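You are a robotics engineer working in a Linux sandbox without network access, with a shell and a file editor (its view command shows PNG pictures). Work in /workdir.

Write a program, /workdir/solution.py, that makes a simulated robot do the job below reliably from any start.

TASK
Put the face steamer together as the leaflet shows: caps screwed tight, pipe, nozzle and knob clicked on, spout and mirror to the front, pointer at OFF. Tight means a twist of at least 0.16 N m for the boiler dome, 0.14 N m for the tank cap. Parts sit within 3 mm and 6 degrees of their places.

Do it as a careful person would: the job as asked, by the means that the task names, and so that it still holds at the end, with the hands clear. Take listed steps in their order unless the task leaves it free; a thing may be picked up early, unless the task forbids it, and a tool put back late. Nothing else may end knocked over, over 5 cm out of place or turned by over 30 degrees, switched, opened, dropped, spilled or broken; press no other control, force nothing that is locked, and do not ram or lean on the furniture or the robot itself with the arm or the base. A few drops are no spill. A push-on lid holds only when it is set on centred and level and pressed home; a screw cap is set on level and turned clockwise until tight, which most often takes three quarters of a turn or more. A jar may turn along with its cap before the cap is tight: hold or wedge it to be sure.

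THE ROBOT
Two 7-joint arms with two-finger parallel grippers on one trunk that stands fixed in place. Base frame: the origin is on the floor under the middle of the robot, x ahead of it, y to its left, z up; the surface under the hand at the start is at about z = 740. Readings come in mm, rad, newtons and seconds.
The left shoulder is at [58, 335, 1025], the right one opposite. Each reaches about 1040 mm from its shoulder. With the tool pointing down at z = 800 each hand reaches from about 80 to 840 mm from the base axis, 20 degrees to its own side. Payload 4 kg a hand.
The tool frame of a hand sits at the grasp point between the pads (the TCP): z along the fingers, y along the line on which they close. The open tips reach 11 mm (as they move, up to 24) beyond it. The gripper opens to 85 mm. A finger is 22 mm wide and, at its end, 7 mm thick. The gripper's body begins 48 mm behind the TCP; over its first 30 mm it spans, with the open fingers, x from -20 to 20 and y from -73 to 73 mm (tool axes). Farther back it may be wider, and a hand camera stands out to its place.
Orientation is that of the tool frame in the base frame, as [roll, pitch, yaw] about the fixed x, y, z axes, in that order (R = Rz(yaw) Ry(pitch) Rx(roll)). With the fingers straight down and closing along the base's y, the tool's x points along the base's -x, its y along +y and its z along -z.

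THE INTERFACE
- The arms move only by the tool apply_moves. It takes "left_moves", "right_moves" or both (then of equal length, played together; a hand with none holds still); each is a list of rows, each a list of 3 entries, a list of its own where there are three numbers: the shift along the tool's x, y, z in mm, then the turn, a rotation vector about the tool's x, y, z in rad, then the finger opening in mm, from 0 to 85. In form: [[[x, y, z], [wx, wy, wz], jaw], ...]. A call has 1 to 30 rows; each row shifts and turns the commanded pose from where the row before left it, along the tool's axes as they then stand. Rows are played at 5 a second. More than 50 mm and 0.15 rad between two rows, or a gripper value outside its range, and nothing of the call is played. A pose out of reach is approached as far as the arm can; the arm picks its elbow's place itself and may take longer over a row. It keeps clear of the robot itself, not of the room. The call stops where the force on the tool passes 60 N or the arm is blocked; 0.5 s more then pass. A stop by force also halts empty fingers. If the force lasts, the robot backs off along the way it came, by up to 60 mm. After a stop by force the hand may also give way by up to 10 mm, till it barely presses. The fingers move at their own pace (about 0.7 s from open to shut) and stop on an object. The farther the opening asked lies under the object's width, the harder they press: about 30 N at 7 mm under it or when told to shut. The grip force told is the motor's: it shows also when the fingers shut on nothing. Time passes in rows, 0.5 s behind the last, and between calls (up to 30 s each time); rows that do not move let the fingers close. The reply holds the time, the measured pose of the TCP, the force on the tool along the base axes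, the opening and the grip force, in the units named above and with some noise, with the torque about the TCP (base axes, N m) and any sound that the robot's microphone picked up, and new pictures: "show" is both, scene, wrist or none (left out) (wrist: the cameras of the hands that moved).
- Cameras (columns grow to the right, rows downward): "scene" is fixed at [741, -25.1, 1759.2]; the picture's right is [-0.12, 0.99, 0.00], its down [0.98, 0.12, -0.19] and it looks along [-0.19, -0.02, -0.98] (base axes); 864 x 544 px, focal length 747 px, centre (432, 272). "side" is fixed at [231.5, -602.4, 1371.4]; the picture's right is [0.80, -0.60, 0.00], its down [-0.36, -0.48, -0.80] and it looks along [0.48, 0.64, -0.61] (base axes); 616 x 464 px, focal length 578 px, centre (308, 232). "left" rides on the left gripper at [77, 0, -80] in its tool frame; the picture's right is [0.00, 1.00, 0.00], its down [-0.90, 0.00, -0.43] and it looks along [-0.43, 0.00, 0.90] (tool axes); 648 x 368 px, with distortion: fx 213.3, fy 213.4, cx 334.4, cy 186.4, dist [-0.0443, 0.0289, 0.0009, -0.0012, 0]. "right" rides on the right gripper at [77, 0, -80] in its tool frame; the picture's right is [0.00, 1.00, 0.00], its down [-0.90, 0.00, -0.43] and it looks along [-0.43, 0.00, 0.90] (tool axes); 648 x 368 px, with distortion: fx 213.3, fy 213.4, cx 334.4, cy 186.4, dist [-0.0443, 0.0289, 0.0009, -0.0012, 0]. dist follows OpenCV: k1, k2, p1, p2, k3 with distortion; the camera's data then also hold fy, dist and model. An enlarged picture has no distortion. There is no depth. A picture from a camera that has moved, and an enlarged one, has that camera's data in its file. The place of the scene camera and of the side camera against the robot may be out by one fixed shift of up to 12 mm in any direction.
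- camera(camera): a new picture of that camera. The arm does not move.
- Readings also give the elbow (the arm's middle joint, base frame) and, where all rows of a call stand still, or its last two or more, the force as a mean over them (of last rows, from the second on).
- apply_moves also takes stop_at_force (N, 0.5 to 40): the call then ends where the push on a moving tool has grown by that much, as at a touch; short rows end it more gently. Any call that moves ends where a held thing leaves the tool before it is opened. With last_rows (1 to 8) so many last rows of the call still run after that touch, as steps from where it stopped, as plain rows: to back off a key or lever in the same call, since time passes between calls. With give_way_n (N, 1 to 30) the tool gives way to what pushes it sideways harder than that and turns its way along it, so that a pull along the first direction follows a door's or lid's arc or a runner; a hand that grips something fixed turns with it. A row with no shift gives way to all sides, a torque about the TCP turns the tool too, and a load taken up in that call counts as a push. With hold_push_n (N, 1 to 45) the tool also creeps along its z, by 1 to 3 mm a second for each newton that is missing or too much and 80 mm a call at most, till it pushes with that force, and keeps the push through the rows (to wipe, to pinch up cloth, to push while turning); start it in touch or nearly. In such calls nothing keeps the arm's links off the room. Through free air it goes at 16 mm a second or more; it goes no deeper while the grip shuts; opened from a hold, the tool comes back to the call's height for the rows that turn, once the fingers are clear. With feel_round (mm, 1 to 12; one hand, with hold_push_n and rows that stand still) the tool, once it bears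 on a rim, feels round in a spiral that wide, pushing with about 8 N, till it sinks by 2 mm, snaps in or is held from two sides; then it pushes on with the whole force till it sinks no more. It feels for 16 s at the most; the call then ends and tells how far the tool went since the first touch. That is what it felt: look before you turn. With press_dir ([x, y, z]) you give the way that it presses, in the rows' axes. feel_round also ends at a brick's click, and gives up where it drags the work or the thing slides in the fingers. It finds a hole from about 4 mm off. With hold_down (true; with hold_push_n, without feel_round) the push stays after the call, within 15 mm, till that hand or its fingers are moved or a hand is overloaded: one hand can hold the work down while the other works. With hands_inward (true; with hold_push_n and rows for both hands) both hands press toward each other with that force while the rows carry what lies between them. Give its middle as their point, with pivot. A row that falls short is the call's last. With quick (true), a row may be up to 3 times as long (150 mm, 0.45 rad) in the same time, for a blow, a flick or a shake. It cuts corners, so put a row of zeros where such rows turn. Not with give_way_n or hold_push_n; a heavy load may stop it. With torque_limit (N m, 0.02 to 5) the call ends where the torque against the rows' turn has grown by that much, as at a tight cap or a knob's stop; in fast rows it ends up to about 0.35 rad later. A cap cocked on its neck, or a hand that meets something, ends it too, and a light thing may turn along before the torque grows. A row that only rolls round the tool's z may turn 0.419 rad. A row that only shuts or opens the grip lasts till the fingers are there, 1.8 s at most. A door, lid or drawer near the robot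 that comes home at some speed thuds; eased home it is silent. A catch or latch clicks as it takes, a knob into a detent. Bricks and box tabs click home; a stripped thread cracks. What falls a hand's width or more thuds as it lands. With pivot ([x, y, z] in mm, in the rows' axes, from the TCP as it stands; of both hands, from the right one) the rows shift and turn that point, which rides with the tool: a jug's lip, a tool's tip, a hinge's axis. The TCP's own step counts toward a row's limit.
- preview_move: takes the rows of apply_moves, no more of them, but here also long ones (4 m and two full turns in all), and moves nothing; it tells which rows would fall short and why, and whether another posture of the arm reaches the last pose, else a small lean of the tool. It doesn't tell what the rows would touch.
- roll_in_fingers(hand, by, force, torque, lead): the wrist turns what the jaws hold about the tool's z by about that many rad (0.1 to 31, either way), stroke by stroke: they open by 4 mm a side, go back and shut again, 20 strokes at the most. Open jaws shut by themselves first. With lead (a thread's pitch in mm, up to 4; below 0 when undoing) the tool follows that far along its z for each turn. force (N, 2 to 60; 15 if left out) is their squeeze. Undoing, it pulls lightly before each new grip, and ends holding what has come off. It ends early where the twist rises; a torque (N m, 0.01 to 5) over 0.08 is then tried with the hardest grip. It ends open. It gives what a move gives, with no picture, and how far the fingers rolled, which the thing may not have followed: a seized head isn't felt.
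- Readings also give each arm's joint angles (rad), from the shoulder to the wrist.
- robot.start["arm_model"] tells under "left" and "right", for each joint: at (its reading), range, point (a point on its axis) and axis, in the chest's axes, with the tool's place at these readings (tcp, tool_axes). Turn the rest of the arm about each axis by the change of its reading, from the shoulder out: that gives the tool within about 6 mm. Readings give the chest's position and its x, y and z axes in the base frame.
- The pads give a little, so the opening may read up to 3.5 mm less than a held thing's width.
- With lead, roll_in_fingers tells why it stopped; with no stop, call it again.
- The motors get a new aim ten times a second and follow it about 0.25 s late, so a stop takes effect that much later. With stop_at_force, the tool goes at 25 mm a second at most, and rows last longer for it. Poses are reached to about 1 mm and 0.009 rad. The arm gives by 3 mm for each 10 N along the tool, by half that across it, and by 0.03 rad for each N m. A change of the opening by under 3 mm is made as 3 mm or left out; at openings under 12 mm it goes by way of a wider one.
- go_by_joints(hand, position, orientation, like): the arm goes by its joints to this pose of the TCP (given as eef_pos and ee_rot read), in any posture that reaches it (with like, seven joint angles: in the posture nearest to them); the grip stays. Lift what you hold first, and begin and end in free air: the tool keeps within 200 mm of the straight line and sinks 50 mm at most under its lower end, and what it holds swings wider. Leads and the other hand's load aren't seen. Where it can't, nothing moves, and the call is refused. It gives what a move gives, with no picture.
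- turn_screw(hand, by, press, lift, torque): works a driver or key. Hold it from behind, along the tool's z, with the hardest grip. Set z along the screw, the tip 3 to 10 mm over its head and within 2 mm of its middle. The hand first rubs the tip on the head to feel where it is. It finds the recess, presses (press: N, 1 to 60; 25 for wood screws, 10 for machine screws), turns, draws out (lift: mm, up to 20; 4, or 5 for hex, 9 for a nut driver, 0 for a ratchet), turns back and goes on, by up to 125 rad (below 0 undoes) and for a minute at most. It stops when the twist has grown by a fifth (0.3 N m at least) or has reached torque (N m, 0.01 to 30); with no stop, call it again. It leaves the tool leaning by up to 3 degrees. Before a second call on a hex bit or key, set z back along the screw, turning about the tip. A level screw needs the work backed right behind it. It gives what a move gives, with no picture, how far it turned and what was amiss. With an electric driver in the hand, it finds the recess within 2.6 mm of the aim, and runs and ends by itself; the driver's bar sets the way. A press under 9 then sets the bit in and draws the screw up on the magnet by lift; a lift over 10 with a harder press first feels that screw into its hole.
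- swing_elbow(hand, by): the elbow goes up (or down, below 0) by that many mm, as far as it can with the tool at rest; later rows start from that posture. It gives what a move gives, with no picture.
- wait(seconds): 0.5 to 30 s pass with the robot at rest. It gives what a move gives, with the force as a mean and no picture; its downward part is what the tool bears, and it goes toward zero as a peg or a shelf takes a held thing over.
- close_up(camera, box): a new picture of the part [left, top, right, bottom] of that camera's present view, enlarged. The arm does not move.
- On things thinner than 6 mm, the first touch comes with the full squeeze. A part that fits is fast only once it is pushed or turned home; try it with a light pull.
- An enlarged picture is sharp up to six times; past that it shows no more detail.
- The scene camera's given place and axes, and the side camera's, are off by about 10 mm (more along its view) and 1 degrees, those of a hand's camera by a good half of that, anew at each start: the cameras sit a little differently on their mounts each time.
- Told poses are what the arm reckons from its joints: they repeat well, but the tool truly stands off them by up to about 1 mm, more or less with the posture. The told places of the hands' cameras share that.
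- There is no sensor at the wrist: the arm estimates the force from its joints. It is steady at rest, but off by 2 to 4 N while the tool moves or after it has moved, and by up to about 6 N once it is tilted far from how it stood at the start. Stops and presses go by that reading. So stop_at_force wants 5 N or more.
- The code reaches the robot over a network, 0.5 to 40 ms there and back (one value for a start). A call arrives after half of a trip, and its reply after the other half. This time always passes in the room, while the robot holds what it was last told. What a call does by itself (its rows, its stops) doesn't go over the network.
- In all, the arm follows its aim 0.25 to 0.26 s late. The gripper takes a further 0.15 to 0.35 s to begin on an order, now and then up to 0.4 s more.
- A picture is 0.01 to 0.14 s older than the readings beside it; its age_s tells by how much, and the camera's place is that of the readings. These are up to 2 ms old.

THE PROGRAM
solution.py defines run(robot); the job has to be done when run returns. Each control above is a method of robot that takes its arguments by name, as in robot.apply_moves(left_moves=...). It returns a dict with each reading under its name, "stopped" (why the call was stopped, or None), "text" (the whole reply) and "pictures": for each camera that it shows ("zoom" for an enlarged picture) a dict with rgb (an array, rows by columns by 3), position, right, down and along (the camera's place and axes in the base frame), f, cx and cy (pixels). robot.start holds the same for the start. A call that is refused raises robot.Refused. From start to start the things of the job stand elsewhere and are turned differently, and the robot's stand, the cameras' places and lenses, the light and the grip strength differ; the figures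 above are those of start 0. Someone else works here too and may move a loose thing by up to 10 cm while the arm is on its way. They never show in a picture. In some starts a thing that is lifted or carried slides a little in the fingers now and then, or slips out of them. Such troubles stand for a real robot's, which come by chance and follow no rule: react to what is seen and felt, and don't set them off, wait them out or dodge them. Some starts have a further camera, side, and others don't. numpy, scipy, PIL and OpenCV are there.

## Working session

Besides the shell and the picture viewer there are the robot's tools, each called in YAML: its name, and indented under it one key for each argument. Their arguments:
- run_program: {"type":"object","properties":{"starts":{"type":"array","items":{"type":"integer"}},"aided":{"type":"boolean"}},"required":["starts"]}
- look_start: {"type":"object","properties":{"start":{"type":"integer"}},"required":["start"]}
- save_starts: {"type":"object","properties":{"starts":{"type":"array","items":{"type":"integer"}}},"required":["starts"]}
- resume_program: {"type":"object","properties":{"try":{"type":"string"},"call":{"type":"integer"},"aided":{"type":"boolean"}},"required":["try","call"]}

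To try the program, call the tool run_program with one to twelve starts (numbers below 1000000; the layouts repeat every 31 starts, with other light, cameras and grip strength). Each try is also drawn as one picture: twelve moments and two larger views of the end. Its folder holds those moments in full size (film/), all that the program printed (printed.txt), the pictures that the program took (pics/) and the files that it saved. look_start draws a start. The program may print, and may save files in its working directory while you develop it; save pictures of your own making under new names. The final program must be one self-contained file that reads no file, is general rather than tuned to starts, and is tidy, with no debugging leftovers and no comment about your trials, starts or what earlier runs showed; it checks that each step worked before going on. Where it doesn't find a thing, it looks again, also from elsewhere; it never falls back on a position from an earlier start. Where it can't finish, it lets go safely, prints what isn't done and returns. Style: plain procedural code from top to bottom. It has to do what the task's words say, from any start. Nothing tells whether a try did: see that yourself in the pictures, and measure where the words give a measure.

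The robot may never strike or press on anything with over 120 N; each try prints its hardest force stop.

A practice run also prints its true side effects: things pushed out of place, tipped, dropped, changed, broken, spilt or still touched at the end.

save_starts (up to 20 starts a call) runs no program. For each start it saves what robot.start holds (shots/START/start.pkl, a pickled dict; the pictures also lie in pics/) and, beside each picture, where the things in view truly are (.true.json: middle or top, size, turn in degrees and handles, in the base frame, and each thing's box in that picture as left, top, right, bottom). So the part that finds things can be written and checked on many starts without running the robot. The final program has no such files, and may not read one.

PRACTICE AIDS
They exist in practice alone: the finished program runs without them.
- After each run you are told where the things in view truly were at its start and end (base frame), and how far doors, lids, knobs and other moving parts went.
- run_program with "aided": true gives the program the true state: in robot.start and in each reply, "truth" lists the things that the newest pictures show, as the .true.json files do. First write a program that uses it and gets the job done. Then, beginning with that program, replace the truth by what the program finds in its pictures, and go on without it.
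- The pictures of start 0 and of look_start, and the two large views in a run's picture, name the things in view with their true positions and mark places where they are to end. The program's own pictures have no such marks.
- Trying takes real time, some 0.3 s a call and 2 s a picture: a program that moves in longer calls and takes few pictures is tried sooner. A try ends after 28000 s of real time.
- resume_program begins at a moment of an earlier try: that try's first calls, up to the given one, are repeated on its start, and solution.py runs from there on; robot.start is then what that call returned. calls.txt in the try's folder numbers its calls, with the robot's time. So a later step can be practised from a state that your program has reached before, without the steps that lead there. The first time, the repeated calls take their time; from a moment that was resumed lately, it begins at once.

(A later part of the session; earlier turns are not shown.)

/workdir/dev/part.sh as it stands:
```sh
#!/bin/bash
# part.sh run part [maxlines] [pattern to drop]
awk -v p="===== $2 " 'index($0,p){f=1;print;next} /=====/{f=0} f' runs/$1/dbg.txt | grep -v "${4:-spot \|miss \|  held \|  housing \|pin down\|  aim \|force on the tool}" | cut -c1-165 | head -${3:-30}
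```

```bash
cd /workdir; head -c 29000 src/g_job.py
```

```text
# --------------------------------------------------------------------------------- planning

def height_of(name, pose):
    """The z of the part's highest point."""
    return place(pose, SHAPES[name]['points'])[:, 2].max()


def top_grips(arm, name):
    """The grips from above with which a part is seated.

    A grip's frame lies between the pads, in the part's frame, with y along the line of closing;
    its grasp is the tool's pose there, and seated that pose when the part reaches its seat, which
    costs seating besides. The part looks the same to the grip after each of the turns.
    """
    part, grips = PARTS[name], []
    for spin, slant, lean in product(part.spins, part.slants, part.leans):
        frame = shift(z=np.mean(part.zone)) @ turn('y', slant) @ turn('z', spin) @ shift(y=arm.side * part.offset)
        beyond = (np.ptp(part.zone) / 2 - 8 * abs(np.sin(np.radians(lean)))) / np.cos(np.radians(lean))
        grasp = frame @ turn('y', -lean) @ DOWN @ shift(z=beyond - tip_reach(part.width))
        grips.append((frame, grasp, lean, (abs(lean) + abs(slant)) / 10))
    frames, grasps, leans, costs = map(np.array, zip(*grips))
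    return [Record(arm=arm, width=part.width, frames=frames, grasps=grasps, leans=leans, costs=costs,
                   seated=grasps, seating=0 * costs, turns=turns(range(0, 360, part.symmetry or 10)))]


def side_grips(arm, name):
    """Further grips for a part that has fallen: across it or from end to end, at any lean.

    They only serve to turn it over, but for those on the rim of the mirror, which can swivel in them.
    """
    part, points, length = PARTS[name], SHAPES[name]['points'], length_of(SHAPES[name])
    spins, kinds = turns([0] if part.round else range(0, part.symmetry, 90)), []
    if part.offset:
        # A soft ring is taken by a stretch of its wall.
        points = points[arm.side * points[:, 1] > part.offset - 3]
    clasps = [(shift(z=length / 2) @ turn('x', side), 2) for side in (90, -90)]
    clasps += [(shift(z=0.45 * length) @ spin, 1) for spin in spins]
    clasps += [(shift(z=np.mean(part.zone)) @ turn('y', slant) @ spin, 0) for spin in spins for slant in part.slants]
    for frame, cost in clasps:
        _, across, along = place(inverse(frame), points).T
        across = across if cost == 2 else across[abs(along) < 5]
        width, frame = np.ptp(across), frame @ shift(y=across.min() + np.ptp(across) / 2)
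        leans, asides, beyonds = np.array([*product(range(-175, 180, 10), (0, -7, 7), (12, 6, 2))]).T
        steps = np.c_[asides, 0 * asides, beyonds - tip_reach(np.clip(width, 0, 85)), np.zeros((len(leans), 3))]
        grasps = frame @ nudge(np.outer(-leans, np.eye(6)[4])) @ DOWN @ nudge(steps)
        x, y, z = np.moveaxis(place(inverse(grasps), points[::3]), -1, 0)
        in_the_way = ((abs(x) < 12) & (abs(y) > width / 2 + 2) & (z < tip_reach(np.clip(width, 0, 85)))) | (z < -42)
        free = ~(in_the_way & (abs(x) < 60)).any(axis=1)
        swivels = (abs(leans) <= 65) & (name == 'mirror' and width > 50)
        if 5 < width < 73 and free.any():
            kinds.append(Record(arm=arm, width=width, frames=np.array([frame] * free.sum()), grasps=grasps[free],
                                leans=leans[free], costs=(2 + cost + abs(asides) / 7 + 4 / beyonds)[free],
                                seated=frame @ DOWN @ nudge(steps[free]), seating=np.where(swivels, 6, np.inf)[free],
                                turns=turns(range(0, 360, 10 if part.round else part.symmetry))))
    return kinds


def tool_costs(arm, tools, rise, opening, maps):
    """How awkward tool poses are that are come down to from rise above; inf if impossible."""
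    costs = np.full(tools.shape[:-2], np.inf)
    able = (tools[..., 2, 2] < -0.38) & (abs(tools[..., 2, 1]) < 0.6)
    tools, raised = tools[able], (tools + np.multiply.outer(rise, shift(z=1) - np.eye(4)))[able]
    spare, wound = np.minimum(spare_reach(arm, tools), spare_reach(arm, raised)), winding(arm, tools)
    bends, wrists = (wrist_bend(arm, tools), wrist_bend(arm, raised)), to_wrist(arm, tools)
    cost = (np.interp(spare, [5, 20, 50], [5, 1, 0], left=np.inf)
            + np.interp(wound, [-5, 15, 40, 70, 145, 245], [6, 0.5, 0, 0.2, 2, 5], left=np.inf, right=np.inf)
            + np.interp(np.minimum(*bends), [15, 35], [5, 0], left=np.inf)
            + np.interp(np.maximum(*bends), [95, 112], [0, 5], right=np.inf)
            + np.interp(norm(wrists, axis=-1), [300, 380], [5, 0], left=np.inf)
            + np.interp(wrists[:, 0], [130, 220], [5, 0], left=np.inf)
            + np.interp(tools[:, 2, 2], [-0.8, -0.38], [0, 2]) + 4 * tools[:, 2, 1] ** 2)
    for failed in arm.failed:
        cost += 5 * np.exp(-(((tools - failed) * [2.7, 2.7, 2.7, 0.02]) ** 2).sum(axis=(-1, -2)))
    hand = hand_points(opening)
    points = place(tools[cost < np.inf], hand)
    unseen = ((points[..., 0] > job.far_edge + 10) & (points[..., 2] < TABLE + 170)).any(axis=-1)
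    near = [(dips(heights, points) + margin * (hand[:, 2] < -40)).max(axis=-1) > 0 for margin, heights in maps.items()]
    cost[cost < np.inf] += np.where(unseen | near[0], np.inf, 6 * near[1] + 1.5 * near[2])
    costs[able] = cost
    return costs


def stage_poses(name, tilts):
    """Poses of the part at these tilts on the free table in front of the housing."""
    spots = [job.housing @ shift(x, -220) for x in (0, -90, 90)]
    spot = max(spots, key=lambda s: min([130] + [gap(s, p) for other, p in job.loose.items() if other != name]))
    return [shift(*spot[:2, 3], TABLE) @ rest for rest in attitudes(name, tilts, 12)]


def cheapest_plan(name, kinds, stages, maps):
    """The first move on the easiest way from where the part is, by any of the stages, to its seat."""
    part, source, seat = PARTS[name], job.loose[name], job.housing @ PARTS[name].seat
    poses = np.array([source, shift(z=part.rests) @ seat] + stages)
    rises, tables = np.maximum(TABLE + 85 - poses[:, 2, 3], 40), []
    rises[1] = part.entry + 25 - part.rests
    for kind in kinds:
        tools = poses[:, None, None] @ kind.turns[:, None] @ kind.grasps
        tools[1] = poses[1] @ kind.turns[:, None] @ kind.seated
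        table = tool_costs(kind.arm, tools, rises[:, None, None], kind.width + 8, maps) + kind.costs / 2
        table[1] += kind.seating
        if part.finish == 'screw':
            table[1] += sum(np.isinf(np.roll(table[1], k, axis=0)) / abs(k) for k in range(-6, 7) if k)
        tables.append(table)
    costs, remaining = np.hstack([table.min(axis=1) for table in tables]), np.full(len(poses), np.inf)
    remaining[1] = 0
    for _ in range(5):
        onward = (costs + remaining[:, None]).min(axis=0)
        remaining[2:] = (costs[2:] + onward + 6).min(axis=1)
    number = (costs[0] + onward).argmin()
    cost, goal = costs[0, number] + onward[number], (costs[:, number] + remaining).argmin()
    for kind, table in zip(kinds, tables):
        if number < len(kind.grasps):
            break
        number -= len(kind.grasps)
    before, after = kind.turns[table[[0, goal], :, number].argmin(axis=1)]
    turned = after @ inverse(before)
    return Record(cost=cost, name=name, part=part, arm=kind.arm, width=kind.width, lean=kind.leans[number],
                  frame=before @ kind.frames[number], grasp=before @ kind.grasps[number], source=source,
                  turned=turned, stage=poses[goal] @ turned if goal > 1 else None, swivels=kind.seating[number] > 0)


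def make_plan(name):
    """How to bring a part to its seat: directly, or by way of the table for a better grip."""
    job.far_edge = max(place(pose, shape['points'])[:, 0].max() for shape, pose in things())
    kinds, maps = [kind for arm in job.arms for kind in top_grips(arm, name)], height_maps(name, (2, 5, 10))
    plan = cheapest_plan(name, kinds, [], maps)
    if plan.cost > 12:
        kinds += [kind for arm in job.arms for kind in side_grips(arm, name)]
        plan = cheapest_plan(name, kinds, stage_poses(name, PARTS[name].lies), maps)
    if plan.cost == np.inf:
        # In a tight corner the fingers may brush what stands next to the part.
        maps = {margin: np.maximum(heights - 6, TABLE) for margin, heights in height_maps(name, (0, 2, 5)).items()}
        job.far_edge += 60
        plan = cheapest_plan(name, kinds, stage_poses(name, (0, 90, 180)), maps)
    debug_plan(plan)  #D
    if plan.cost == np.inf:
        raise Unfinished(f'no hand can bring the {name} to its place')
    return plan


def way_out(tool):
    """The direction nearest to straight up in which the open fingers slide off what is between them."""
    return unit([0, 0, 1] - tool[2, 1] * tool[:3, 1])


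def hover(plan, pose, clearance):
    """The tool's pose on its way to the part at pose, that far over the part's top."""
    tool = pose @ plan.grasp
    return over(tool, plan.arm.opening, height_of(plan.name, pose) + clearance, way_out(tool))


def seat_of(plan, height=0.0):
    return shift(z=height) @ job.housing @ plan.part.seat @ plan.turned


def height_over_seat(plan, pose):
    return pose[2, 3] - seat_of(plan)[2, 3]


# ------------------------------------------------------------------------- taking and giving

def holding(arm):
    resisted = job.readings[arm.name + '_grip_force'] > 1.5 or grip_width(arm) > arm.opening + 0.9
    return resisted and max(arm.width - 7, 0.5 * arm.width) < grip_width(arm) < arm.width + 3


def held_pose(arm):
    return tool_pose(arm) @ inverse(arm.grasp)


def bring_to(arm, pose, **options):
    """Move straight until the held part has that pose. Tells if the move was stopped."""
    return move(arm, pose @ arm.grasp, **options)


def let_go(plan, pose):
    """Open the fingers a little and draw them up off the part, which rests at pose."""
    arm = plan.arm
    set_opening(arm, max(plan.width + 9, 16, arm.opening))
    arm.held = None
    move(arm, over(tool_pose(arm), arm.opening, height_of(plan.name, pose) + 14, way_out(tool_pose(arm))))


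def grip(plan, pose):
    """Come down on the part from just above it and close the fingers. Tells if they hold it."""
    arm, tool = plan.arm, pose @ plan.grasp
    roomy = tool_costs(arm, tool[None], 0, plan.width + 12, height_maps(plan.name, (3, 4, 5)))[0] < np.inf
    arm.opening = plan.width + (12 if roomy else 8)
    move(arm, hover(plan, pose, 6), still=3)
    if move(arm, tool, pitch=5, stop_at_force=9):
        if norm((tool_pose(arm) - tool)[:3, 3]) > 3:
            return False
        move(arm, shift(z=1.5) @ tool_pose(arm))
    set_opening(arm, plan.width - plan.part.squeeze)
    found = inverse(pose) @ tool_pose(arm)
    arm.held, arm.width, arm.grasp = plan.name, plan.width, found @ shift(y=found[:3, 1] @ (plan.grasp - found)[:3, 3])
    debug('  grip', grip_width(arm), job.readings[arm.name + '_grip_force'], step_of(inverse(tool) @ tool_pose(arm)))  #D
    return holding(arm)


def take(name):
    """Look, plan and pick the part up. Returns the plan, or None if the part is not in the hand."""
    find_parts(name)
    plan, pose = make_plan(name), job.loose[name]
    arm = plan.arm
    tallest = max(height_of(other, at) for other, at in job.loose.items() if other in (name, 'tank', 'dome', 'filter'))
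    arm.opening = 85
    high = over(pose @ plan.grasp, 85, max(tallest + 15, height_of(name, pose) + 45))
    high = shift(*-25 * unit(np.r_[high[:2, 3] - arm.shoulder[:2], 0])) @ high
    travel(arm, shift(z=lift_needed(arm, high)) @ high)
    check_parts(arm, look(arm, np.vstack([around(pose, 95, 50), *round_part(name, pose, 10)])), pose[:2, 3], 140)
    if job.missing or norm(step_of(inverse(pose) @ job.loose[name])) > 10:
        return None

    pose, arm.opening = job.loose[name], max(plan.width + 12, 40)
    if travel(arm, hover(plan, pose, 14)):
        pose, score = refit(look(arm, round_part(name, pose, 12)), name, pose)
        debug('  hover %.2f' % score, step_of(inverse(job.loose[name]) @ pose), truth_error(name, pose))  #D
        del job.loose[name]
        if score > 0.8 * plan.part.likeness:
            plan.source, gripped = pose, grip(plan, pose)
            if gripped:
                move(arm, shift(*28 * way_out(tool_pose(arm))) @ tool_pose(arm), pitch=9, still=0)
                if holding(arm):
                    return plan
            let_go(plan, pose)
            if gripped:
                return None
    arm.failed.append(pose @ plan.grasp)


def measure_grip(plan, target, others=()):
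    """See how the part sits in the fingers, where it may have slid.

    Returns the view, which also shows the target, or None if the part cannot be made out.
    """
    arm, play, shape = plan.arm, plan.part.play, SHAPES[plan.name]
    pose = held_pose(arm)
    frame = pose @ plan.frame
    view = look(arm, np.vstack([place(pose, shape['points']), around(target, 45)]))

    def merit(entry):
        step = step_of(inverse(frame) @ entry[0] @ inverse(pose) @ frame)
        debug('  held %.2f' % entry[1], step)  #D
        return entry[1] - min(0.035 * norm(step[:3]) + 0.01 * norm(step[3:]), 0.12)

    fits = [fit([view], shape, pose, np.minimum(play, [0.3, 0.3, 0.15, 1, 1, 1]), frame, others, tries=0),
            fit([view], shape, pose, play, frame, others, tries=6)]
    if max(quality for _, quality in fits) < 0.45:
        fits += [fit([view], shape, shift(*-sunk * way_out(tool_pose(arm))) @ pose,
                     np.multiply(play, [2, 1, 1, 1, 1.5, 1]), frame, others, tries=8) for sunk in (9, 20)]
    pose, quality = max(fits, key=merit)
    debug_fit(view, plan.name, shape, pose, others, quality)  #D
    debug('       chose %.2f' % quality, 'w', grip_width(arm), truth_error(plan.name, pose))  #D
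    if quality > 0.28:
        arm.grasp = inverse(pose) @ tool_pose(arm)
        return view


def touch_down(plan, target):
    """Lower the held part until it bears on the ground at target. Tells if it is still held."""
    arm = plan.arm
    if holding(arm):
        travel(arm, shift(z=40) @ target @ arm.grasp)
    for height in (25, 12):
        if holding(arm):
            measure_grip(plan, target)
            bring_to(arm, shift(z=height) @ target)
    if holding(arm):
        bring_to(arm, shift(z=-2) @ target, pitch=3, stop_at_force=6)
        debug('  set down', step_of(inverse(target) @ held_pose(arm)), job.readings[arm.name + '_wrist_force'])  #D
    return holding(arm)


def set_down(plan, target):
    """Put the held part down at target, on the table or where it came from, and see how it has come to rest."""
    arm, name = plan.arm, plan.name
    if touch_down(plan, target):
        note(name, target)
        let_go(plan, target)
        hunt(name, first=job.traces[name][:1])
    else:
        trace(name, held_pose(arm))
        arm.held = None


def swivel(plan):
    """Stand the held mirror on the table and raise the hand round it, so that it comes to hang from the fingers."""
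    arm, stages = plan.arm, np.array(stage_poses(plan.name, [0]))
    swings = np.array([plan.frame @ turn('y', a) @ inverse(plan.frame) for a in np.linspace(0, plan.lean, 20)])
    costs = tool_costs(arm, stages[:, None] @ swings @ plan.grasp, 40, plan.width, height_maps(plan.name, (2, 5, 10)))
    stage = stages[np.minimum(costs, 50).sum(axis=1).argmin()]
    if touch_down(plan, stage):
        pressed = shift(z=-2) @ held_pose(arm)
        play(arm, [*pressed @ swings @ arm.grasp])
        debug('  swivelled', step_of(inverse(pressed @ swings[-1] @ arm.grasp) @ tool_pose(arm)), job.readings[arm.name + '_wrist_force'], grip_width(arm))  #D
        plan.source, plan.grasp, arm.grasp = stage, swings[-1] @ plan.grasp, swings[-1] @ arm.grasp
        bring_to(arm, shift(z=15) @ stage)
        measure_grip(plan, stage)


def line_up(plan):
    """Hold the part just over its seat, by sight. Tells if it got there."""
    arm, entry = plan.arm, plan.part.entry
    for _ in range(6):
        if not holding(arm):
            return False
        view = measure_grip(plan, seat_of(plan, entry))
        if view is None:
            move(arm, shift(z=8) @ tool_pose(arm))
        elif refit_housing(view, [(SHAPES[plan.name], held_pose(arm))]):
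            off = step_of(inverse(seat_of(plan, entry + 9)) @ held_pose(arm))
            bring_to(arm, seat_of(plan, entry + 9), pitch=8)
            if norm(off[:2]) < 2 and norm(off[3:]) < 2 and abs(off[2]) < 5:
                return True
        elif not find_housing(arm) or not travel(arm, seat_of(plan, entry + 25) @ arm.grasp):
            return False
    return False


def insert(plan):
    """Lower the held part into its seat, feeling round for it if it catches more than once.

    Tells if it went in as far as it goes by itself.
    """
    arm, part = plan.arm, plan.part
    depth = {'drop': part.rests, 'screw': part.rests - 2}.get(part.finish, -1.5)

    def short():
        return height_over_seat(plan, held_pose(arm)) - part.rests

    if plan.swivels:
        swivel(plan)
    if not (holding(arm) and travel(arm, seat_of(plan, part.entry + 25) @ arm.grasp)):
        return False
    for attempt, force in enumerate((8, 8, 13, 8, 13, 8)):
        if not line_up(plan):
            return False
        debug('  aim', step_of(inverse(seat_of(plan)) @ held_pose(arm)))  #D
        # Two short steps down take up the play in the joints before the part touches.
        for above in (6, 3):
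            bring_to(arm, seat_of(plan, part.entry + above), still=0)
        stopped = bring_to(arm, seat_of(plan, depth), pitch=4, stop_at_force=force)
        debug('  down', step_of(inverse(seat_of(plan)) @ held_pose(arm)), job.readings[arm.name + '_wrist_force'])  #D
        felt = attempt > 0 and holding(arm) and short() > 2.2
        if felt:
            move(arm, tool_pose(arm), hold_push_n=force, feel_round=2.5, press_dir=(-tool_pose(arm)[2, :3]).tolist())
            debug('  felt', step_of(inverse(seat_of(plan)) @ held_pose(arm)), job.readings[arm.name + '_wrist_force'])  #D
        if stopped and holding(arm) and short() < 10:
            view = measure_grip(plan, seat_of(plan, part.entry), things())
            if view and felt:
                refit_housing(view, [(SHAPES[plan.name], held_pose(arm))])
        if not holding(arm):
            return False
        if short() < 2.2:
            return True
        move(arm, shift(z=max(part.entry + 9 - part.rests - short(), 3)) @ tool_pose(arm), pitch=6, still=0)
    return False


# -------------------------------------------------------------------------------- fastening

TIGHT, TWIST_NOISE, THREAD_PITCH = 0.16, 0.06, 3


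def twist_on(arm):
    return job.readings[arm.name + '_wrist_torque'][2]


def screw_on(plan, height):
    """Turn the held cap clockwise from that height over its place, stroke by stroke. Tells if it has become tight.

    The twist that it withstands is what the wrist is relieved of when the fingers open. As that
    reading is rough, it counts only once the thread is used up, and it has to exceed the twist
    asked for by a wide margin, or several times over.
    """
    arm, part, seat = plan.arm, plan.part, seat_of(plan)
    seat[:3, 3] = held_pose(arm)[:3, 3]
    thread, wide = 360 * max(height, 0) / THREAD_PITCH, part.width + 18

    def tool_at(angle, turned):
        return shift(z=-THREAD_PITCH * min(turned, thread) / 360 - 1.2) @ seat @ turn('z', angle) @ arm.grasp

    def room(direction):
        tools = np.array([tool_at(direction * angle, thread) for angle in range(7, 176, 7)])
        free = tool_costs(arm, tools, 0, wide, height_maps(plan.name, (2, 4, 6))) < np.inf
        free &= (winding(arm, tools) > 5) & (spare_reach(arm, tools) > min(18, 0.6 * spare_reach(arm, tool_pose(arm))))
        return direction * 7 * int(np.r_[free, False].argmin())

    low, high = room(-1), room(1)
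    angle, turned, excess, short_strokes = 0, 0, 0, 0
    for _ in range(50):
        end = max(low, angle - 8) if short_strokes else low
        stroke = [tool_at(a, turned + angle - a) for a in [*range(angle - 7, end, -7), end, end, end]]
        stopped = play(arm, stroke, in_touch=True, torque_limit=1.0 if short_strokes else 0.3)
        # A stopped hand backs off and takes the cap along, so the last bit is done in short strokes.
        short_strokes = 4 if stopped else max(short_strokes - 1, 0)
        reached = wrap(yaw_of(inverse(seat) @ held_pose(arm))) if stopped else end
        turned, angle, twist = turned + angle - reached, round(reached), twist_on(arm)
        debug('  stroke', (low, high), 'turned %.0f' % turned, 'off', step_of(inverse(tool_at(angle, turned)) @ tool_pose(arm))[:3], job.readings[arm.name + '_wrist_torque'], job.readings[arm.name + '_wrist_force'], grip_width(arm))  #D
        if not holding(arm):
            break
        set_opening(arm, wide)
        debug('     twist %.2f' % (twist - twist_on(arm)), job.readings[arm.name + '_wrist_torque'], job.readings[arm.name + '_wrist_force'], debug_screw(plan))  #D
        if not stopped and turned > thread - 27:
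            excess = max(0, excess + twist - twist_on(arm) - TIGHT - TWIST_NOISE)
        if excess > 0.2 or turned > thread + 500:
            break
        back = min(high, max(low + 8, angle) if short_strokes else low + 175)
        play(arm, [tool_at(a, turned) for a in [*range(angle, back, 7), back, back]], in_touch=True)
        debug('     back', step_of(inverse(tool_at(back, turned)) @ tool_pose(arm))[:3])  #D
        set_opening(arm, part.width - part.squeeze)
        angle = back
    return excess > 0.2


def press_home(plan, force):
    """Press down on a part that lies on its seat, with the tips of the fingers."""
    arm, (opening, height), seat = plan.arm, plan.part.press, seat_of(plan)
    edge = shift(-10 * np.sign(plan.lean), 0, -tip_reach(opening))
    tool = seat @ turn('z', yaw_of(plan.frame)) @ shift(z=height) @ turn('y', -plan.lean) @ DOWN @ edge
    above = over(tool, opening, height_of(plan.name, seat) + plan.part.rests + 4)
    if gap(tool_pose(arm), above) > 30:
        travel(arm, shift(z=20) @ above)
    arm.opening = opening
    move(arm, above, still=4)
    move(arm, shift(z=-0.65 * force) @ tool, pitch=2.5, stop_at_force=force)
    debug('  press', step_of(inverse(tool) @ tool_pose(arm)), job.readings[arm.name + '_wrist_force'])  #D
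    # Fingers that straddle a neck may have pinched it, so they ease off and open before they rise.
    move(arm, shift(z=0.5) @ tool_pose(arm), still=0, in_touch=True)
    set_opening(arm, 1.5 * opening)
    move(arm, shift(z=6) @ above, still=0, in_touch=True)
    set_opening(arm, 70)


def back_against_socket(plan):
    """Swing the mirror's foot against the back wall of its socket, so that it leans as little as it can."""
    for height, swing in ((5, 0), (5, 1.6), (2, 1.6), (-0.7, 1.6)):
        bring_to(plan.arm, seat_of(plan, height) @ DISC @ turn('x', swing) @ inverse(DISC), pitch=3, still=0)


def work_in_place(plan, pose):
    """Do what is left to do for a part that is held on its seat at pose, and let go of it."""
    arm = plan.arm
    if holding(arm):
        if plan.part.finish == 'screw':
            plan.tight = screw_on(plan, height_over_seat(plan, pose))
        elif plan.name == 'mirror':
            back_against_socket(plan)
        elif plan.part.finish == 'snap' and job.snapped:
            bring_to(arm, seat_of(plan), torque_limit=0.3)
        elif plan.part.finish == 'snap':
            bring_to(arm, seat_of(plan, -2), pitch=3)
            debug('  pushed', step_of(inverse(seat_of(plan)) @ held_pose(arm)), job.readings[arm.name + '_wrist_force'])  #D
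    let_go(plan, pose)


def rework(plan, pose):
    """Take hold again of a part that is on its seat but loose, turned or leaning."""
    plan.arm.opening = plan.width + 12
    if travel(plan.arm, hover(plan, pose, 14)):
        grip(plan, pose)
        work_in_place(plan, pose)


def sits_right(plan, pose):
    seat, shape, slack = seat_of(plan), SHAPES[plan.name], 1.3 if plan.name == 'cucumber' else 1
    off = step_of(inverse(seat) @ pose)
    sideways = max(norm(off[:2]), norm((middle_of(shape, pose) - middle_of(shape, seat))[:2]))
    return sideways < 2.5 * slack and abs(off[2]) < 2.8 * slack and norm(off[3:5]) < 4.5 * slack and abs(off[5]) < 3.5


def check_seat(plan):
    """Look at the part on its seat, if need be from other sides too.

    Returns its pose, or None if it is not there, and whether it sits right.
    """
    arm, name, shape = plan.arm, plan.name, SHAPES[plan.name]
    seen, needed = None, 0.7 * plan.part.likeness
    for swing in (None, 20, 100, 60):
        if swing:
            job.loose[name] = seat_of(plan, 10)
            aim_camera(arm, seat_of(plan, plan.part.entry), 230, swing)
            del job.loose[name]
        view = look(arm, np.vstack([place(seat_of(plan), shape['points']), around(seat_of(plan, plan.part.entry), 50)]))
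        if not refit_housing(view, [(shape, seat_of(plan))]) and swing == 20 and find_housing(arm):
            continue
        seat = seat_of(plan)
        home, home_score = refit(view, name, seat, [0.5, 0.5, 0.7, 1, 1, 3])
        raised, score = refit(view, name, shift(z=7) @ seat, [1.5, 1.5, 4, 4, 4, 4])
        debug('  check %.2f/%.2f' % (home_score, score), step_of(inverse(seat) @ home), step_of(inverse(seat) @ raised), truth_error(name, seat))  #D
        pose, score = (raised, score) if score > 1.15 * home_score else (home, home_score)
        if score > needed:
            seen, needed = pose, max(needed, 0.85 * score)
            if sits_right(plan, pose):
                return pose, True
    return seen, False


def finish(plan):
    """Fasten the inserted part, let go of it and see that it sits right. Tells if it can be left so."""
    name, part, plan.tight = plan.name, plan.part, False
    work_in_place(plan, seat_of(plan, part.rests))
    trace(name, seat_of(plan))
    for force in (25, 32, 40, 40):
        if part.finish == 'drop' or (part.finish == 'snap' and not job.snapped):
            press_home(plan, 8 if part.finish == 'drop' else force)
        pose, right = check_seat(plan)
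        fast = plan.tight or (part.finish == 'snap' and job.snapped)
        threaded = part.finish == 'screw' and pose is not None and height_over_seat(plan, pose) < part.rests - 1.2
        done = right and (fast or part.finish in ('set', 'drop'))
        if done or pose is None or plan.tight or not (part.press or threaded or name == 'mirror'):
            break
        if fast or threaded or name == 'mirror':
            rework(plan, pose)
    if done or fast or threaded:
        job.fitted[name] = part.seat @ plan.turned
        print(f'The {name} is', 'in place.' if done else 'on, but may not sit right or tight.')
    elif pose is not None:
        note(name, pose)
    return name in job.fitted


def assemble(name):
    """Fit one part, taking it anew as often as it is lost or found out of place."""
    job.alarms = []
    for arm in job.arms:
        arm.failed = []
    for _ in range(20):
        plan = take(name)
        if plan is None:
            continue
        arm, job.snapped = plan.arm, False
        if plan.stage is not None:
            set_down(plan, plan.stage)
        elif insert(plan) or (not holding(arm) and gap(held_pose(arm), seat_of(plan)) < 10):
            if finish(plan):
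                return
        else:
            if holding(arm):
                arm.failed.append(seat_of(plan) @ plan.grasp)
            set_down(plan, plan.source)
    raise Unfinished(f'the {name} could not be fitted')


def prepare():
    """Find the housing, the trays and the parts, and calibrate the hands' cameras."""
    if debug_resume(): return  #D
    for arm in job.arms:
        unwind(arm)
    seen_from_above = find_housing_and_trays()
    for arm in job.arms:
        calibrate(arm)
        survey(np.argmin([gap(tray, shift(*arm.shoulder)) for tray in job.trays]))
    job.scene.pose = job.housing @ inverse(seen_from_above) @ job.scene.pose
    paint_out_parts()
    find_parts('mirror')


def run(robot):
    vars(job).update(robot=robot, readings=dict(robot.start), housing=None, trays=[], loose={}, fitted={},
                     traces={}, missing=[], alarms=[], snapped=False)
    job.arms = [make_arm('left', 1), make_arm('right', -1)]
    try:
        prepare()
        for name in PARTS:
            if name in job.fitted: continue  #D
            debug_state(name)  #D
            assemble(name)
    except Unfinished as reason:
        print(f'Stopped: {reason}. Not fitted:', ', '.join(name for name in PARTS if name not in job.fitted))
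    for arm in job.arms:
        park(arm)
    debug_end()  #D
```

```bash
cd /workdir; cat src/z_debug.py; cat dev/t_lost.py; cat dev/t_pin.py; ls runs/024_start193 | head -20; ls runs/024_start193/pics | grep scene; sed -n 88,125p src/f_looking.py
```

```text
import pickle, time, traceback
np.set_printoptions(precision=2, suppress=True, linewidth=200)
def debug_heat(name, heat): cv2.imwrite('heat_%d_%s.png' % (DBG.calls, name), (heat * 255).astype(np.uint8))
def debug_plan(plan):
    t = plan.source @ plan.grasp; e = (plan.stage if plan.stage is not None else seat_of(plan)); p = e @ plan.grasp
    debug('plan', plan.name, plan.arm.name, 'cost %.1f w %.1f' % (plan.cost, plan.width), 'lean', plan.lean, 'tilt %.0f->%.0f' % (tilt_of(plan.source), tilt_of(e)),
          'tool %.0f/%.0f->%.0f/%.0f' % (np.degrees(np.arcsin(t[2, 0])), np.degrees(np.arcsin(t[2, 1])), np.degrees(np.arcsin(p[2, 0])), np.degrees(np.arcsin(p[2, 1]))),
          'wind %.0f->%.0f bend %.0f->%.0f' % (winding(plan.arm, t), winding(plan.arm, p), wrist_bend(plan.arm, t), wrist_bend(plan.arm, p)), 'staged' if plan.stage is not None else 'swivel' * int(plan.swivels))
def debug_screw(plan):
    return ''
    call('camera', camera='scene'); t = DBG.truth.get(plan.name, {})
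    return 'yaw %s %s housing %s %s' % (t.get('yaw'), t.get('centre'), DBG.truth['housing']['yaw'], DBG.truth['housing']['centre'])
DBG = Record(out=open('dbg.txt', 'w'), calls=0, views=[], truth={}, states={}, t0=time.time(), cpu=time.process_time(), joints=[], scene=None)
OLD = dict(cucumber='chunk', nozzle='head', filter='cartridge', battery='pack')
def debug(*a):
    a = ['%.2f' % x if isinstance(x, (float, np.floating)) else x for x in a]
    _print('[%d %.0f]' % (DBG.calls, job.readings['time']), *a, file=DBG.out, flush=True)
_print = print
def print(*a):
    debug(*a); t = ' '.join(map(str, a))
    if 'in place' not in t: _print(t[-600:])
def debug_reply(control, reply):
    DBG.calls += 1
    if job.readings['time'] > 2600: raise RuntimeError('time cap')
    if control == 'apply_moves':
        for a in job.arms: DBG.joints.append((a.name, tool_pose(a), reply[a.name + '_joint angles'], reply[a.name + '_elbow']))
    if control == 'camera' and DBG.scene is None and 'scene' in reply['pictures']: p = reply['pictures']['scene']; DBG.scene = {**p, 'rgb': cv2.imencode('.jpg', p['rgb'], [cv2.IMWRITE_JPEG_QUALITY, 95])[1]}
    for t in reply.get('truth', []): DBG.truth[t['name'].split()[-1]] = t
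    extra = [l.split('; the commanded')[0] for l in reply['text'].split('\n') if any(k in l for k in ('heard', 'stopped', 'reach', 'short'))]
    if extra: debug('   !', ' | '.join(extra)[:260])
def debug_miss(arm, miss):
    if norm(miss[:3]) > 1 or norm(miss[3:]) > .5: debug('   miss', miss, job.readings[arm.name + '_joint angles'])
def debug_view(arm, view, picture):
    view.log = dict(call=DBG.calls, pic={k: v for k, v in picture.items() if k != 'rgb'}, png=cv2.imencode('.png', picture['rgb'])[1], mount=arm.mount, white=arm.white, hand=arm.name, tool=tool_pose(arm), w=grip_width(arm), fits=[], truth=dict(DBG.truth),
                    housing=job.housing, loose=dict(job.loose), fitted=dict(job.fitted), trays=list(job.trays), held=arm.held, grasp=arm.grasp)
    DBG.views.append(view.log)
def debug_fit(view, name, shape, pose, others, quality):
    e = outline(view, shape, pose, others)
    if len(e.points) < 5: return
    f, s = match_edges(view, e, pose, 2); px = project(view, pose, e.points)
    view.log['fits'].append((name, pose, quality, px.astype(np.float32), (s > .4) & (norm(f - px, axis=1) < 1)))
def truth_error(name, pose):
    t = DBG.truth.get(OLD.get(name, name))
    if not t: return ''
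    p = SHAPES[name]['points']; c = place(pose, ((p.min(0) + p.max(0)) / 2)[None])[0]
    return 'true-est %s tilt %s/%.0f yaw %.0f' % ((t['centre'] - c).round(1), t.get('tilt'), tilt_of(pose), wrap(t['yaw'] - yaw_of(pose)) if PARTS[name].symmetry else 0)
def debug_state(name):
    debug('=====', name, 'real %.0f cpu %.0f' % (time.time() - DBG.t0, time.process_time() - DBG.cpu))
    DBG.states[name] = pickle.dumps(dict(calls=DBG.calls, job={k: v for k, v in vars(job).items() if k not in ('robot', 'readings', 'arms', 'scene')}, arms=[{k: v for k, v in vars(a).items() if k != 'lens'} for a in job.arms]))
def debug_resume():
    if RESUME is None: return False
    s, pic, pose = pickle.loads(RESUME); s = pickle.loads(s); DBG.calls = s['calls']; vars(job).update(s['job'])
    job.scene = make_view({**pic, 'rgb': cv2.imdecode(pic['rgb'], 1)}); job.scene.pose = pose
    for a, b in zip(job.arms, s['arms']): vars(a).update(b); a.aim = tool_pose(a)
    return True
def debug_end():
    debug('end', 'real %.0f cpu %.0f' % (time.time() - DBG.t0, time.process_time() - DBG.cpu))
    pickle.dump(dict(views=DBG.views, states=DBG.states, joints=DBG.joints, scene=(DBG.scene, getattr(getattr(job, 'scene', None), 'pose', None))), open('log.pkl', 'wb'))
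_run = run
def run(robot):
    if RESUME is not None and 'pictures' not in robot.start or not all(h in robot.start.get('pictures', {}) for h in ('left', 'right')):
        robot.start['pictures'] = {h: robot.camera(camera=h)['pictures'][h] for h in ('left', 'right')}
    if 'arm_model' not in robot.start: robot.start['arm_model'] = ARM_MODEL
    try: _run(robot)
    except Exception:
        print(traceback.format_exc()); debug_end()
# t_lost.py name run_dirs : plan from the last sighting
exec(open('/workdir/dev/sim0.py').read())
def debug(*a): print('   ',' '.join(map(str,a)))
name=sys.argv[1]
for d in sys.argv[2:]:
    load(int(d.split('start')[1])%31)
    vs=[v for v in pickle.load(open(d+'/log.pkl','rb'))['views'] if v.get('about',[None])[0]==name]
    logview(vs[-1]); job.loose[name]=[f for f in vs[-1]['fits'] if f[0]==name][-1][1]; p=job.loose[name]; print(d,p[:3,3],'axis',p[:3,2],'normal',p[:3,1])
    for k in range(5):
        try: plan=make_plan(name)
        except Unfinished as e: break
        if plan.stage is None: break
        job.loose[name]=plan.stage
# t_pin.py name run_dirs : redo the logged inspections
exec(open('/workdir/dev/sim0.py').read())
name=sys.argv[1]
for d in sys.argv[2:]:
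    vs=[v for v in pickle.load(open(d+'/log.pkl','rb'))['views'] if v.get('about',[None])[0]==name]
    for k in range(0,min(len(vs),9),3):
        views=[logview(v) for v in vs[k:k+3]]; job.loose.pop(name,None); spot=vs[k]['about'][1]; t=vs[k+2]['truth'].get(OLD.get(name,name))
        reach=max(30,.45*length_of(SHAPES[name])); t0=time.time()
        pose,score=pin_down(views,name,spot[:2,3],reach); old=[f for f in vs[k+2]['fits'] if f[0]==name][-1]
        p=SHAPES[name]['points']; c=lambda P: place(P,((p.min(0)+p.max(0))/2)[None])[0]
        print(d[-12:],vs[k]['call'],'old %.2f err %.1f tilt %.0f | new %.2f err %.1f tilt %.0f | true %s  %.0fs'%(old[2],norm(c(old[1])-t['centre']),tilt_of(old[1]),score,norm(c(pose)-t['centre']),tilt_of(pose),t['tilt'],time.time()-t0),flush=True)
calls.txt
dbg.txt
film
film.png
heat_127_ring.png
heat_430_mirror.png
heat_476_mirror.png
heat_62_tank.png
log.pkl
pics
printed.txt
solution.py
000_scene.json
000_scene.png
006_scene.json
006_scene.png
079_scene.json
079_scene.png
153_scene.json
153_scene.png
476_scene.json
476_scene.png
527_scene.json
527_scene.png

def steamer_shape():
    """The housing together with the fitted parts that show well and sit exactly."""
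    return joined(HOUSING, *[moved(SHAPES[name], seat) for name, seat in job.fitted.items()
                             if name not in ('ring', 'cucumber', 'mirror')])


def search_housing(view, slack, least):
    """The housing's pose if the view shows it with the least score near where it was seen last, else None."""
    for reach, yaws, enough in ((50, (-3, 3), 0.22), (150, range(-66, 67, 12), least)):
        found = search(view, steamer_shape(), turns(yaw_of(job.housing) + np.array(yaws)), job.housing[:2, 3], reach,
                       table_top, (slack, slack / 10, 7), 3)
        debug('  search housing', reach, found[0][0] if found else None)  #D
        if found and found[0][0] > enough:
            return found[0][1]


def solve_mount(arm, views, housings):
    """Fit the camera's mount and the housing's pose to the sightings. Tells if they agree."""
    housing = housings[-1]
    seen = [inverse(view.pose) @ pose for view, pose in zip(views, housings)]

    def residuals(x):
        errors = [step_of(inverse(housing @ nudge(x[6:])) @ view.told @ nudge(x[:6]) @ pose)
                  for view, pose in zip(views, seen)]
        found = housing @ nudge(x[6:])
        return np.r_[(errors / np.array([0.5, 0.5, 0.5, 0.15, 0.15, 0.1])).ravel(),
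                     x[:6] / [6, 6, 6, 0.7, 0.7, 0.7], (found[2, 3] - TABLE) / 0.7, found[:2, 2] / 0.001]

    for _ in range(2):
        x = least_squares(residuals, np.zeros(12), loss='soft_l1', f_scale=2).x
        arm.mount, job.housing = nudge(x[:6]), upright(housing @ nudge(x[6:]))
        for k, view in enumerate(views):
            view.pose = view.told @ arm.mount
            seen[k] = inverse(view.pose) @ fit([view], HOUSING, job.housing, [1.5, 1.5, 1.5, 0.5, 0.5, 0.5])[0]
    debug('mount', step_of(arm.mount), 'housing', step_of(job.housing), 'residual', abs(residuals(x)).max())  #D
    return abs(residuals(x)).max() < 5
```

```bash
cd /workdir; dev/part.sh 024_start193 mirror 80 | cut -c1-220; cat dev/x_mix.py
```

```text
[417 740] ===== mirror real 1717 cpu 56
[417 740] plan mirror right cost 5.2 w 58.0 lean 0 tilt 0->0 tool -0/10->0/10 wind 8->51 bend 75->77 
[422 753]   hover 0.52 [ 0.68 -0.2  -0.19 -0.11 -0.4   0.29] true-est [0.7 0.5 0.4] tilt 1/2 yaw 0
[425 760]   grip 56.70 25.20 [0.22 0.11 0.01 0.12 0.13 0.08]
[427 763]    ! DROPPED mirror [ 716.74 -215.53  791.93]
[436 782] inspect mirror [ 748. -408.  744.] score 0.05 [ 681.97 -501.48  746.26] true-est [ 64.5 463.1 -60.3] tilt 90/40 yaw -168
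[443 828] inspect mirror [708. -96. 740.] score 0.08 [ 774.53 -181.46  762.89] true-est [ 87.1 152.6 -14.6] tilt 90/92 yaw -94
[449 869] inspect mirror [ 718.26 -215.11  744.  ] score 0.07 [ 672.54 -161.67  753.69] true-est [ 46.2 186.3  -0.4] tilt 90/96 yaw 112
[455 913] inspect mirror [ 730.1  -369.35  744.  ] score 0.07 [ 667.01 -413.57  744.09] true-est [111.  401.4 -75.5] tilt 90/7 yaw -91
[461 956] inspect mirror [ 772. -368.  740.] score 0.04 [ 805.32 -270.52  744.01] true-est [ 20.9 323.9 -18.4] tilt 90/75 yaw -153
[468 1001] inspect mirror [692. -76. 792.] score 0.07 [742.27   0.06 788.83] true-est [ 90.9  51.5 -47.4] tilt 90/87 yaw -148
[474 1036] inspect mirror [ 660. -228.  744.] score 0.06 [ 665.94 -166.49  751.05] true-est [ 50.9 187.9  -1.2] tilt 90/93 yaw 109
[482 1083] inspect mirror [ 748. -408.  744.] score 0.05 [ 796.97 -290.32  746.37] true-est [ 21.4 350.7  -1.8] tilt 90/89 yaw -161
[489 1126] inspect mirror [708. -96. 740.] score 0.06 [ 729.24 -155.95  808.76] true-est [118.6  99.6 -72.8] tilt 90/83 yaw 123
[495 1168] inspect mirror [ 718.26 -215.11  744.  ] score 0.06 [ 667.58 -159.89  749.41] true-est [ 49.8 182.5  -0.2] tilt 90/93 yaw 110
[501 1212] inspect mirror [ 730.1  -369.35  744.  ] score 0.04 [ 700.52 -396.37  743.36] true-est [ 85.3 416.7 -69.1] tilt 90/23 yaw -104
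[507 1255] inspect mirror [ 772. -368.  740.] score 0.04 [ 799.41 -297.69  798.5 ] true-est [ 19.5 352.7 -27.4] tilt 90/110 yaw -160
[514 1301] inspect mirror [692. -76. 792.] score 0.09 [727.53  27.79 807.11] true-est [126.3  -0.5 -70.6] tilt 90/83 yaw -124
[520 1337] inspect mirror [ 660. -228.  744.] score 0.06 [ 667.65 -163.86  744.84] true-est [ 50.1 187.5   1.2] tilt 90/91 yaw 111
[526 1378] inspect mirror [ 776.26 -215.11  744.  ] score 0.06 [ 753.22 -192.75  738.38] true-est [-38.5 170.4 -17. ] tilt 90/72 yaw 72
[532 1422] inspect mirror [ 747.26 -164.88  740.  ] score 0.06 [ 669.01 -157.07  755.18] true-est [ 49.3 181.2  -3. ] tilt 90/95 yaw 112
[538 1463] inspect mirror [ 689.26 -164.88  740.  ] score 0.06 [ 666.94 -163.68  753.18] true-est [ 50.5 186.4  -3. ] tilt 90/94 yaw 110
[544 1507] inspect mirror [ 689.26 -265.34  744.  ] score 0.03 [ 735.5  -319.66  803.81] true-est [ 24.  243.9 -29.6] tilt 90/112 yaw 19
[550 1551] inspect mirror [ 747.26 -265.34  744.  ] score 0.06 [ 670.04 -159.28  748.34] true-est [ 48.9 185.1   0.5] tilt 90/93 yaw 113
[550 1551] FAILED the mirror was not found
[551 1584] end real 3316 cpu 599

# ---- test harness: each part is let slip once, 0.8-3 s after lift-off; a failure skips what depends on it
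import random
X = Record(rng=random.Random(round(time.time() * 1000) % 100000), left={}, timer=None, res=[], only=None, rate=0.4, rates=dict(tank=1, mirror=0, cup=0.7, dome=0.7, ring=0.7))
_call, _assemble, _grip = call, assemble, grip
def grip(plan, pose):
    ok = _grip(plan, pose)
    X.timer = X.rng.uniform(0.8, 3) if ok and X.left.get(plan.name) else None
    return ok
def call(control, **kw):
    arm = next((a for a in job.arms if a.held), None) if control == 'apply_moves' else None
    rows = arm and kw.get(arm.name + '_moves')
    if rows and X.timer is not None:
        k = max(int(X.timer / 0.2), 0)
        if k < len(rows):
            X.timer = None; X.left[arm.held] -= 1
            rows = rows[:k + 3]
            for r in rows[max(k - 2, 0):]: r[2] = float(min(arm.width + 8, 85))
            _call(control, **{arm.name + '_moves': rows})
            debug('   ! DROPPED', arm.held, held_pose(arm)[:3, 3])
            reply = dict(_call(control, **{arm.name + '_moves': [[[0, 0, 0], [0, 0, 0], float(arm.opening)]]}))
            reply['stopped'] = 'left the tool'
            return reply
        X.timer -= 0.2 * len(rows) + 0.5
    return _call(control, **kw)
NEEDS = dict(ring=['cup'], basket=['cup'], cucumber=['basket'], filter=['tank'], cap=['tank'], pipe=['dome'], nozzle=['pipe'])
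def assemble(name):
    if X.only and name not in X.only or any(n not in job.fitted for n in NEEDS.get(name, [])): return
    X.left[name] = int(X.rng.random() < X.rates.get(name, X.rate)); t = job.readings['time']; dropped = X.left[name]
    try: _assemble(name); X.res.append('%s%s %.0f' % (name, '*' * dropped, job.readings['time'] - t))
    except Unfinished as e:
        X.res.append('%s FAIL' % name); debug('FAILED', e)
        for a in job.arms:
            if a.held: set_opening(a, 85); a.held = None
_debug_end = debug_end
def debug_end():
    _print(', '.join(X.res)); _debug_end()
_call2 = call
def call(control, **kw):
    if job.readings['time'] > X.cap: raise RuntimeError('time cap')
    return _call2(control, **kw)
X.cap = 2200

X.rate=0.15; X.rates=dict(mirror=0.6)
```

```bash
cd /workdir; cat dev/sim0.py; grep -l "DROPPED mirror" runs/02[1-4]_start*/dbg.txt; cat runs/024_start193/pics/476_scene.json | head -30; grep -n "mirror" runs/024_start193/printed.txt | head
```

```text
import pickle,sys,glob,json,time
for f in sorted(glob.glob('/workdir/src/[a-y]_*.py')): exec(compile(open(f).read(),f,'exec'))
np.set_printoptions(precision=2,suppress=True,linewidth=190)
def debug(*a): pass
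OLD=dict(cucumber='chunk',nozzle='head',filter='cartridge',battery='pack')
def load(s):
    st=pickle.load(open(f'/workdir/shots/{s}/start.pkl','rb')); T={}; trays=[]
    for f in glob.glob(f'/workdir/shots/{s}/pics/*.true.json'):
        for t in json.load(open(f))['things']:
            if 'size' in t: T[t['name']]=t
    def pose(t):
        c=np.array(t['centre'],float); c[2]=t['foot_top_z'][0] if 'foot_top_z' in t else c[2]-t['size'][2]/2; return shift(*c)@turn('z',t['yaw'])
    L={n.split()[-1]:pose(t) for n,t in T.items()}
    vars(job).update(robot=Record(start=st),readings=dict(st),housing=L['housing'],trays=[pose(t) for n,t in T.items() if n.endswith('tray')],
        loose={n:L[OLD.get(n,n)]@shift(y=10*(n=='nozzle')) for n in PARTS if OLD.get(n,n) in L},fitted={},traces={},missing=[],alarms=[],snapped=False)
    job.arms=[make_arm('left',1),make_arm('right',-1)]
def logview(v):
    pic=dict(v['pic']); pic['rgb']=cv2.imdecode(v['png'],1)
    view=make_view(pic,v['mount'],v.get('white')); view.blockers=[(finger_shape(v['w']),v['tool'])]; view.rgb=pic['rgb']; view.log=dict(fits=[])
    vars(job).update(housing=v['housing'],loose=dict(v['loose']),fitted=dict(v['fitted']),trays=v['trays'])
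    return view
def logs(*dirs):
    for d in dirs:
        vs=pickle.load(open(d+'/log.pkl','rb'))['views']; W={}
        for h in ('left','right'):
            w=[make_view({**v['pic'],'rgb':cv2.imdecode(v['png'],1)}).white for v in [v for v in vs if v['hand']==h][:4]]
            if w: W[h]=np.median([x/x[1] for x in w],0).astype(np.float32)
        for v in vs:
            v['run']=d; v.setdefault('white',W[v['hand']]); yield v
def debug_fit(*a): pass
def truth_error(*a): return ''

exec([b for b in open('/workdir/src/z_debug.py').read().split('def ') if b.startswith('debug_plan')][0].join(['def ','']))
runs/022_start155/dbg.txt
runs/022_start156/dbg.txt
runs/022_start157/dbg.txt
runs/022_start158/dbg.txt
runs/022_start159/dbg.txt
runs/022_start160/dbg.txt
runs/022_start161/dbg.txt
runs/022_start163/dbg.txt
runs/022_start166/dbg.txt
runs/022_start170/dbg.txt
runs/022_start171/dbg.txt
runs/022_start174/dbg.txt
runs/023_start157/dbg.txt
runs/024_start188/dbg.txt
runs/024_start191/dbg.txt
runs/024_start192/dbg.txt
runs/024_start193/dbg.txt
runs/024_start197/dbg.txt
runs/024_start199/dbg.txt
runs/024_start200/dbg.txt
{"position": [439.0, -95.8, 1776.3], "right": [0.1371, -0.9906, 0.0], "down": [-0.9607, -0.133, -0.2438], "along": [0.2415, 0.0334, -0.9698], "f": 747.3, "cx": 432.0, "cy": 272.0, "age_s": 0.031}1:cup 34, tank* 87, filter 27, ring* 86, basket 26, cucumber 26, dome 120, cap 90, knob 36, vial 30, battery 29, pipe 44, nozzle 42, mirror FAIL
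```

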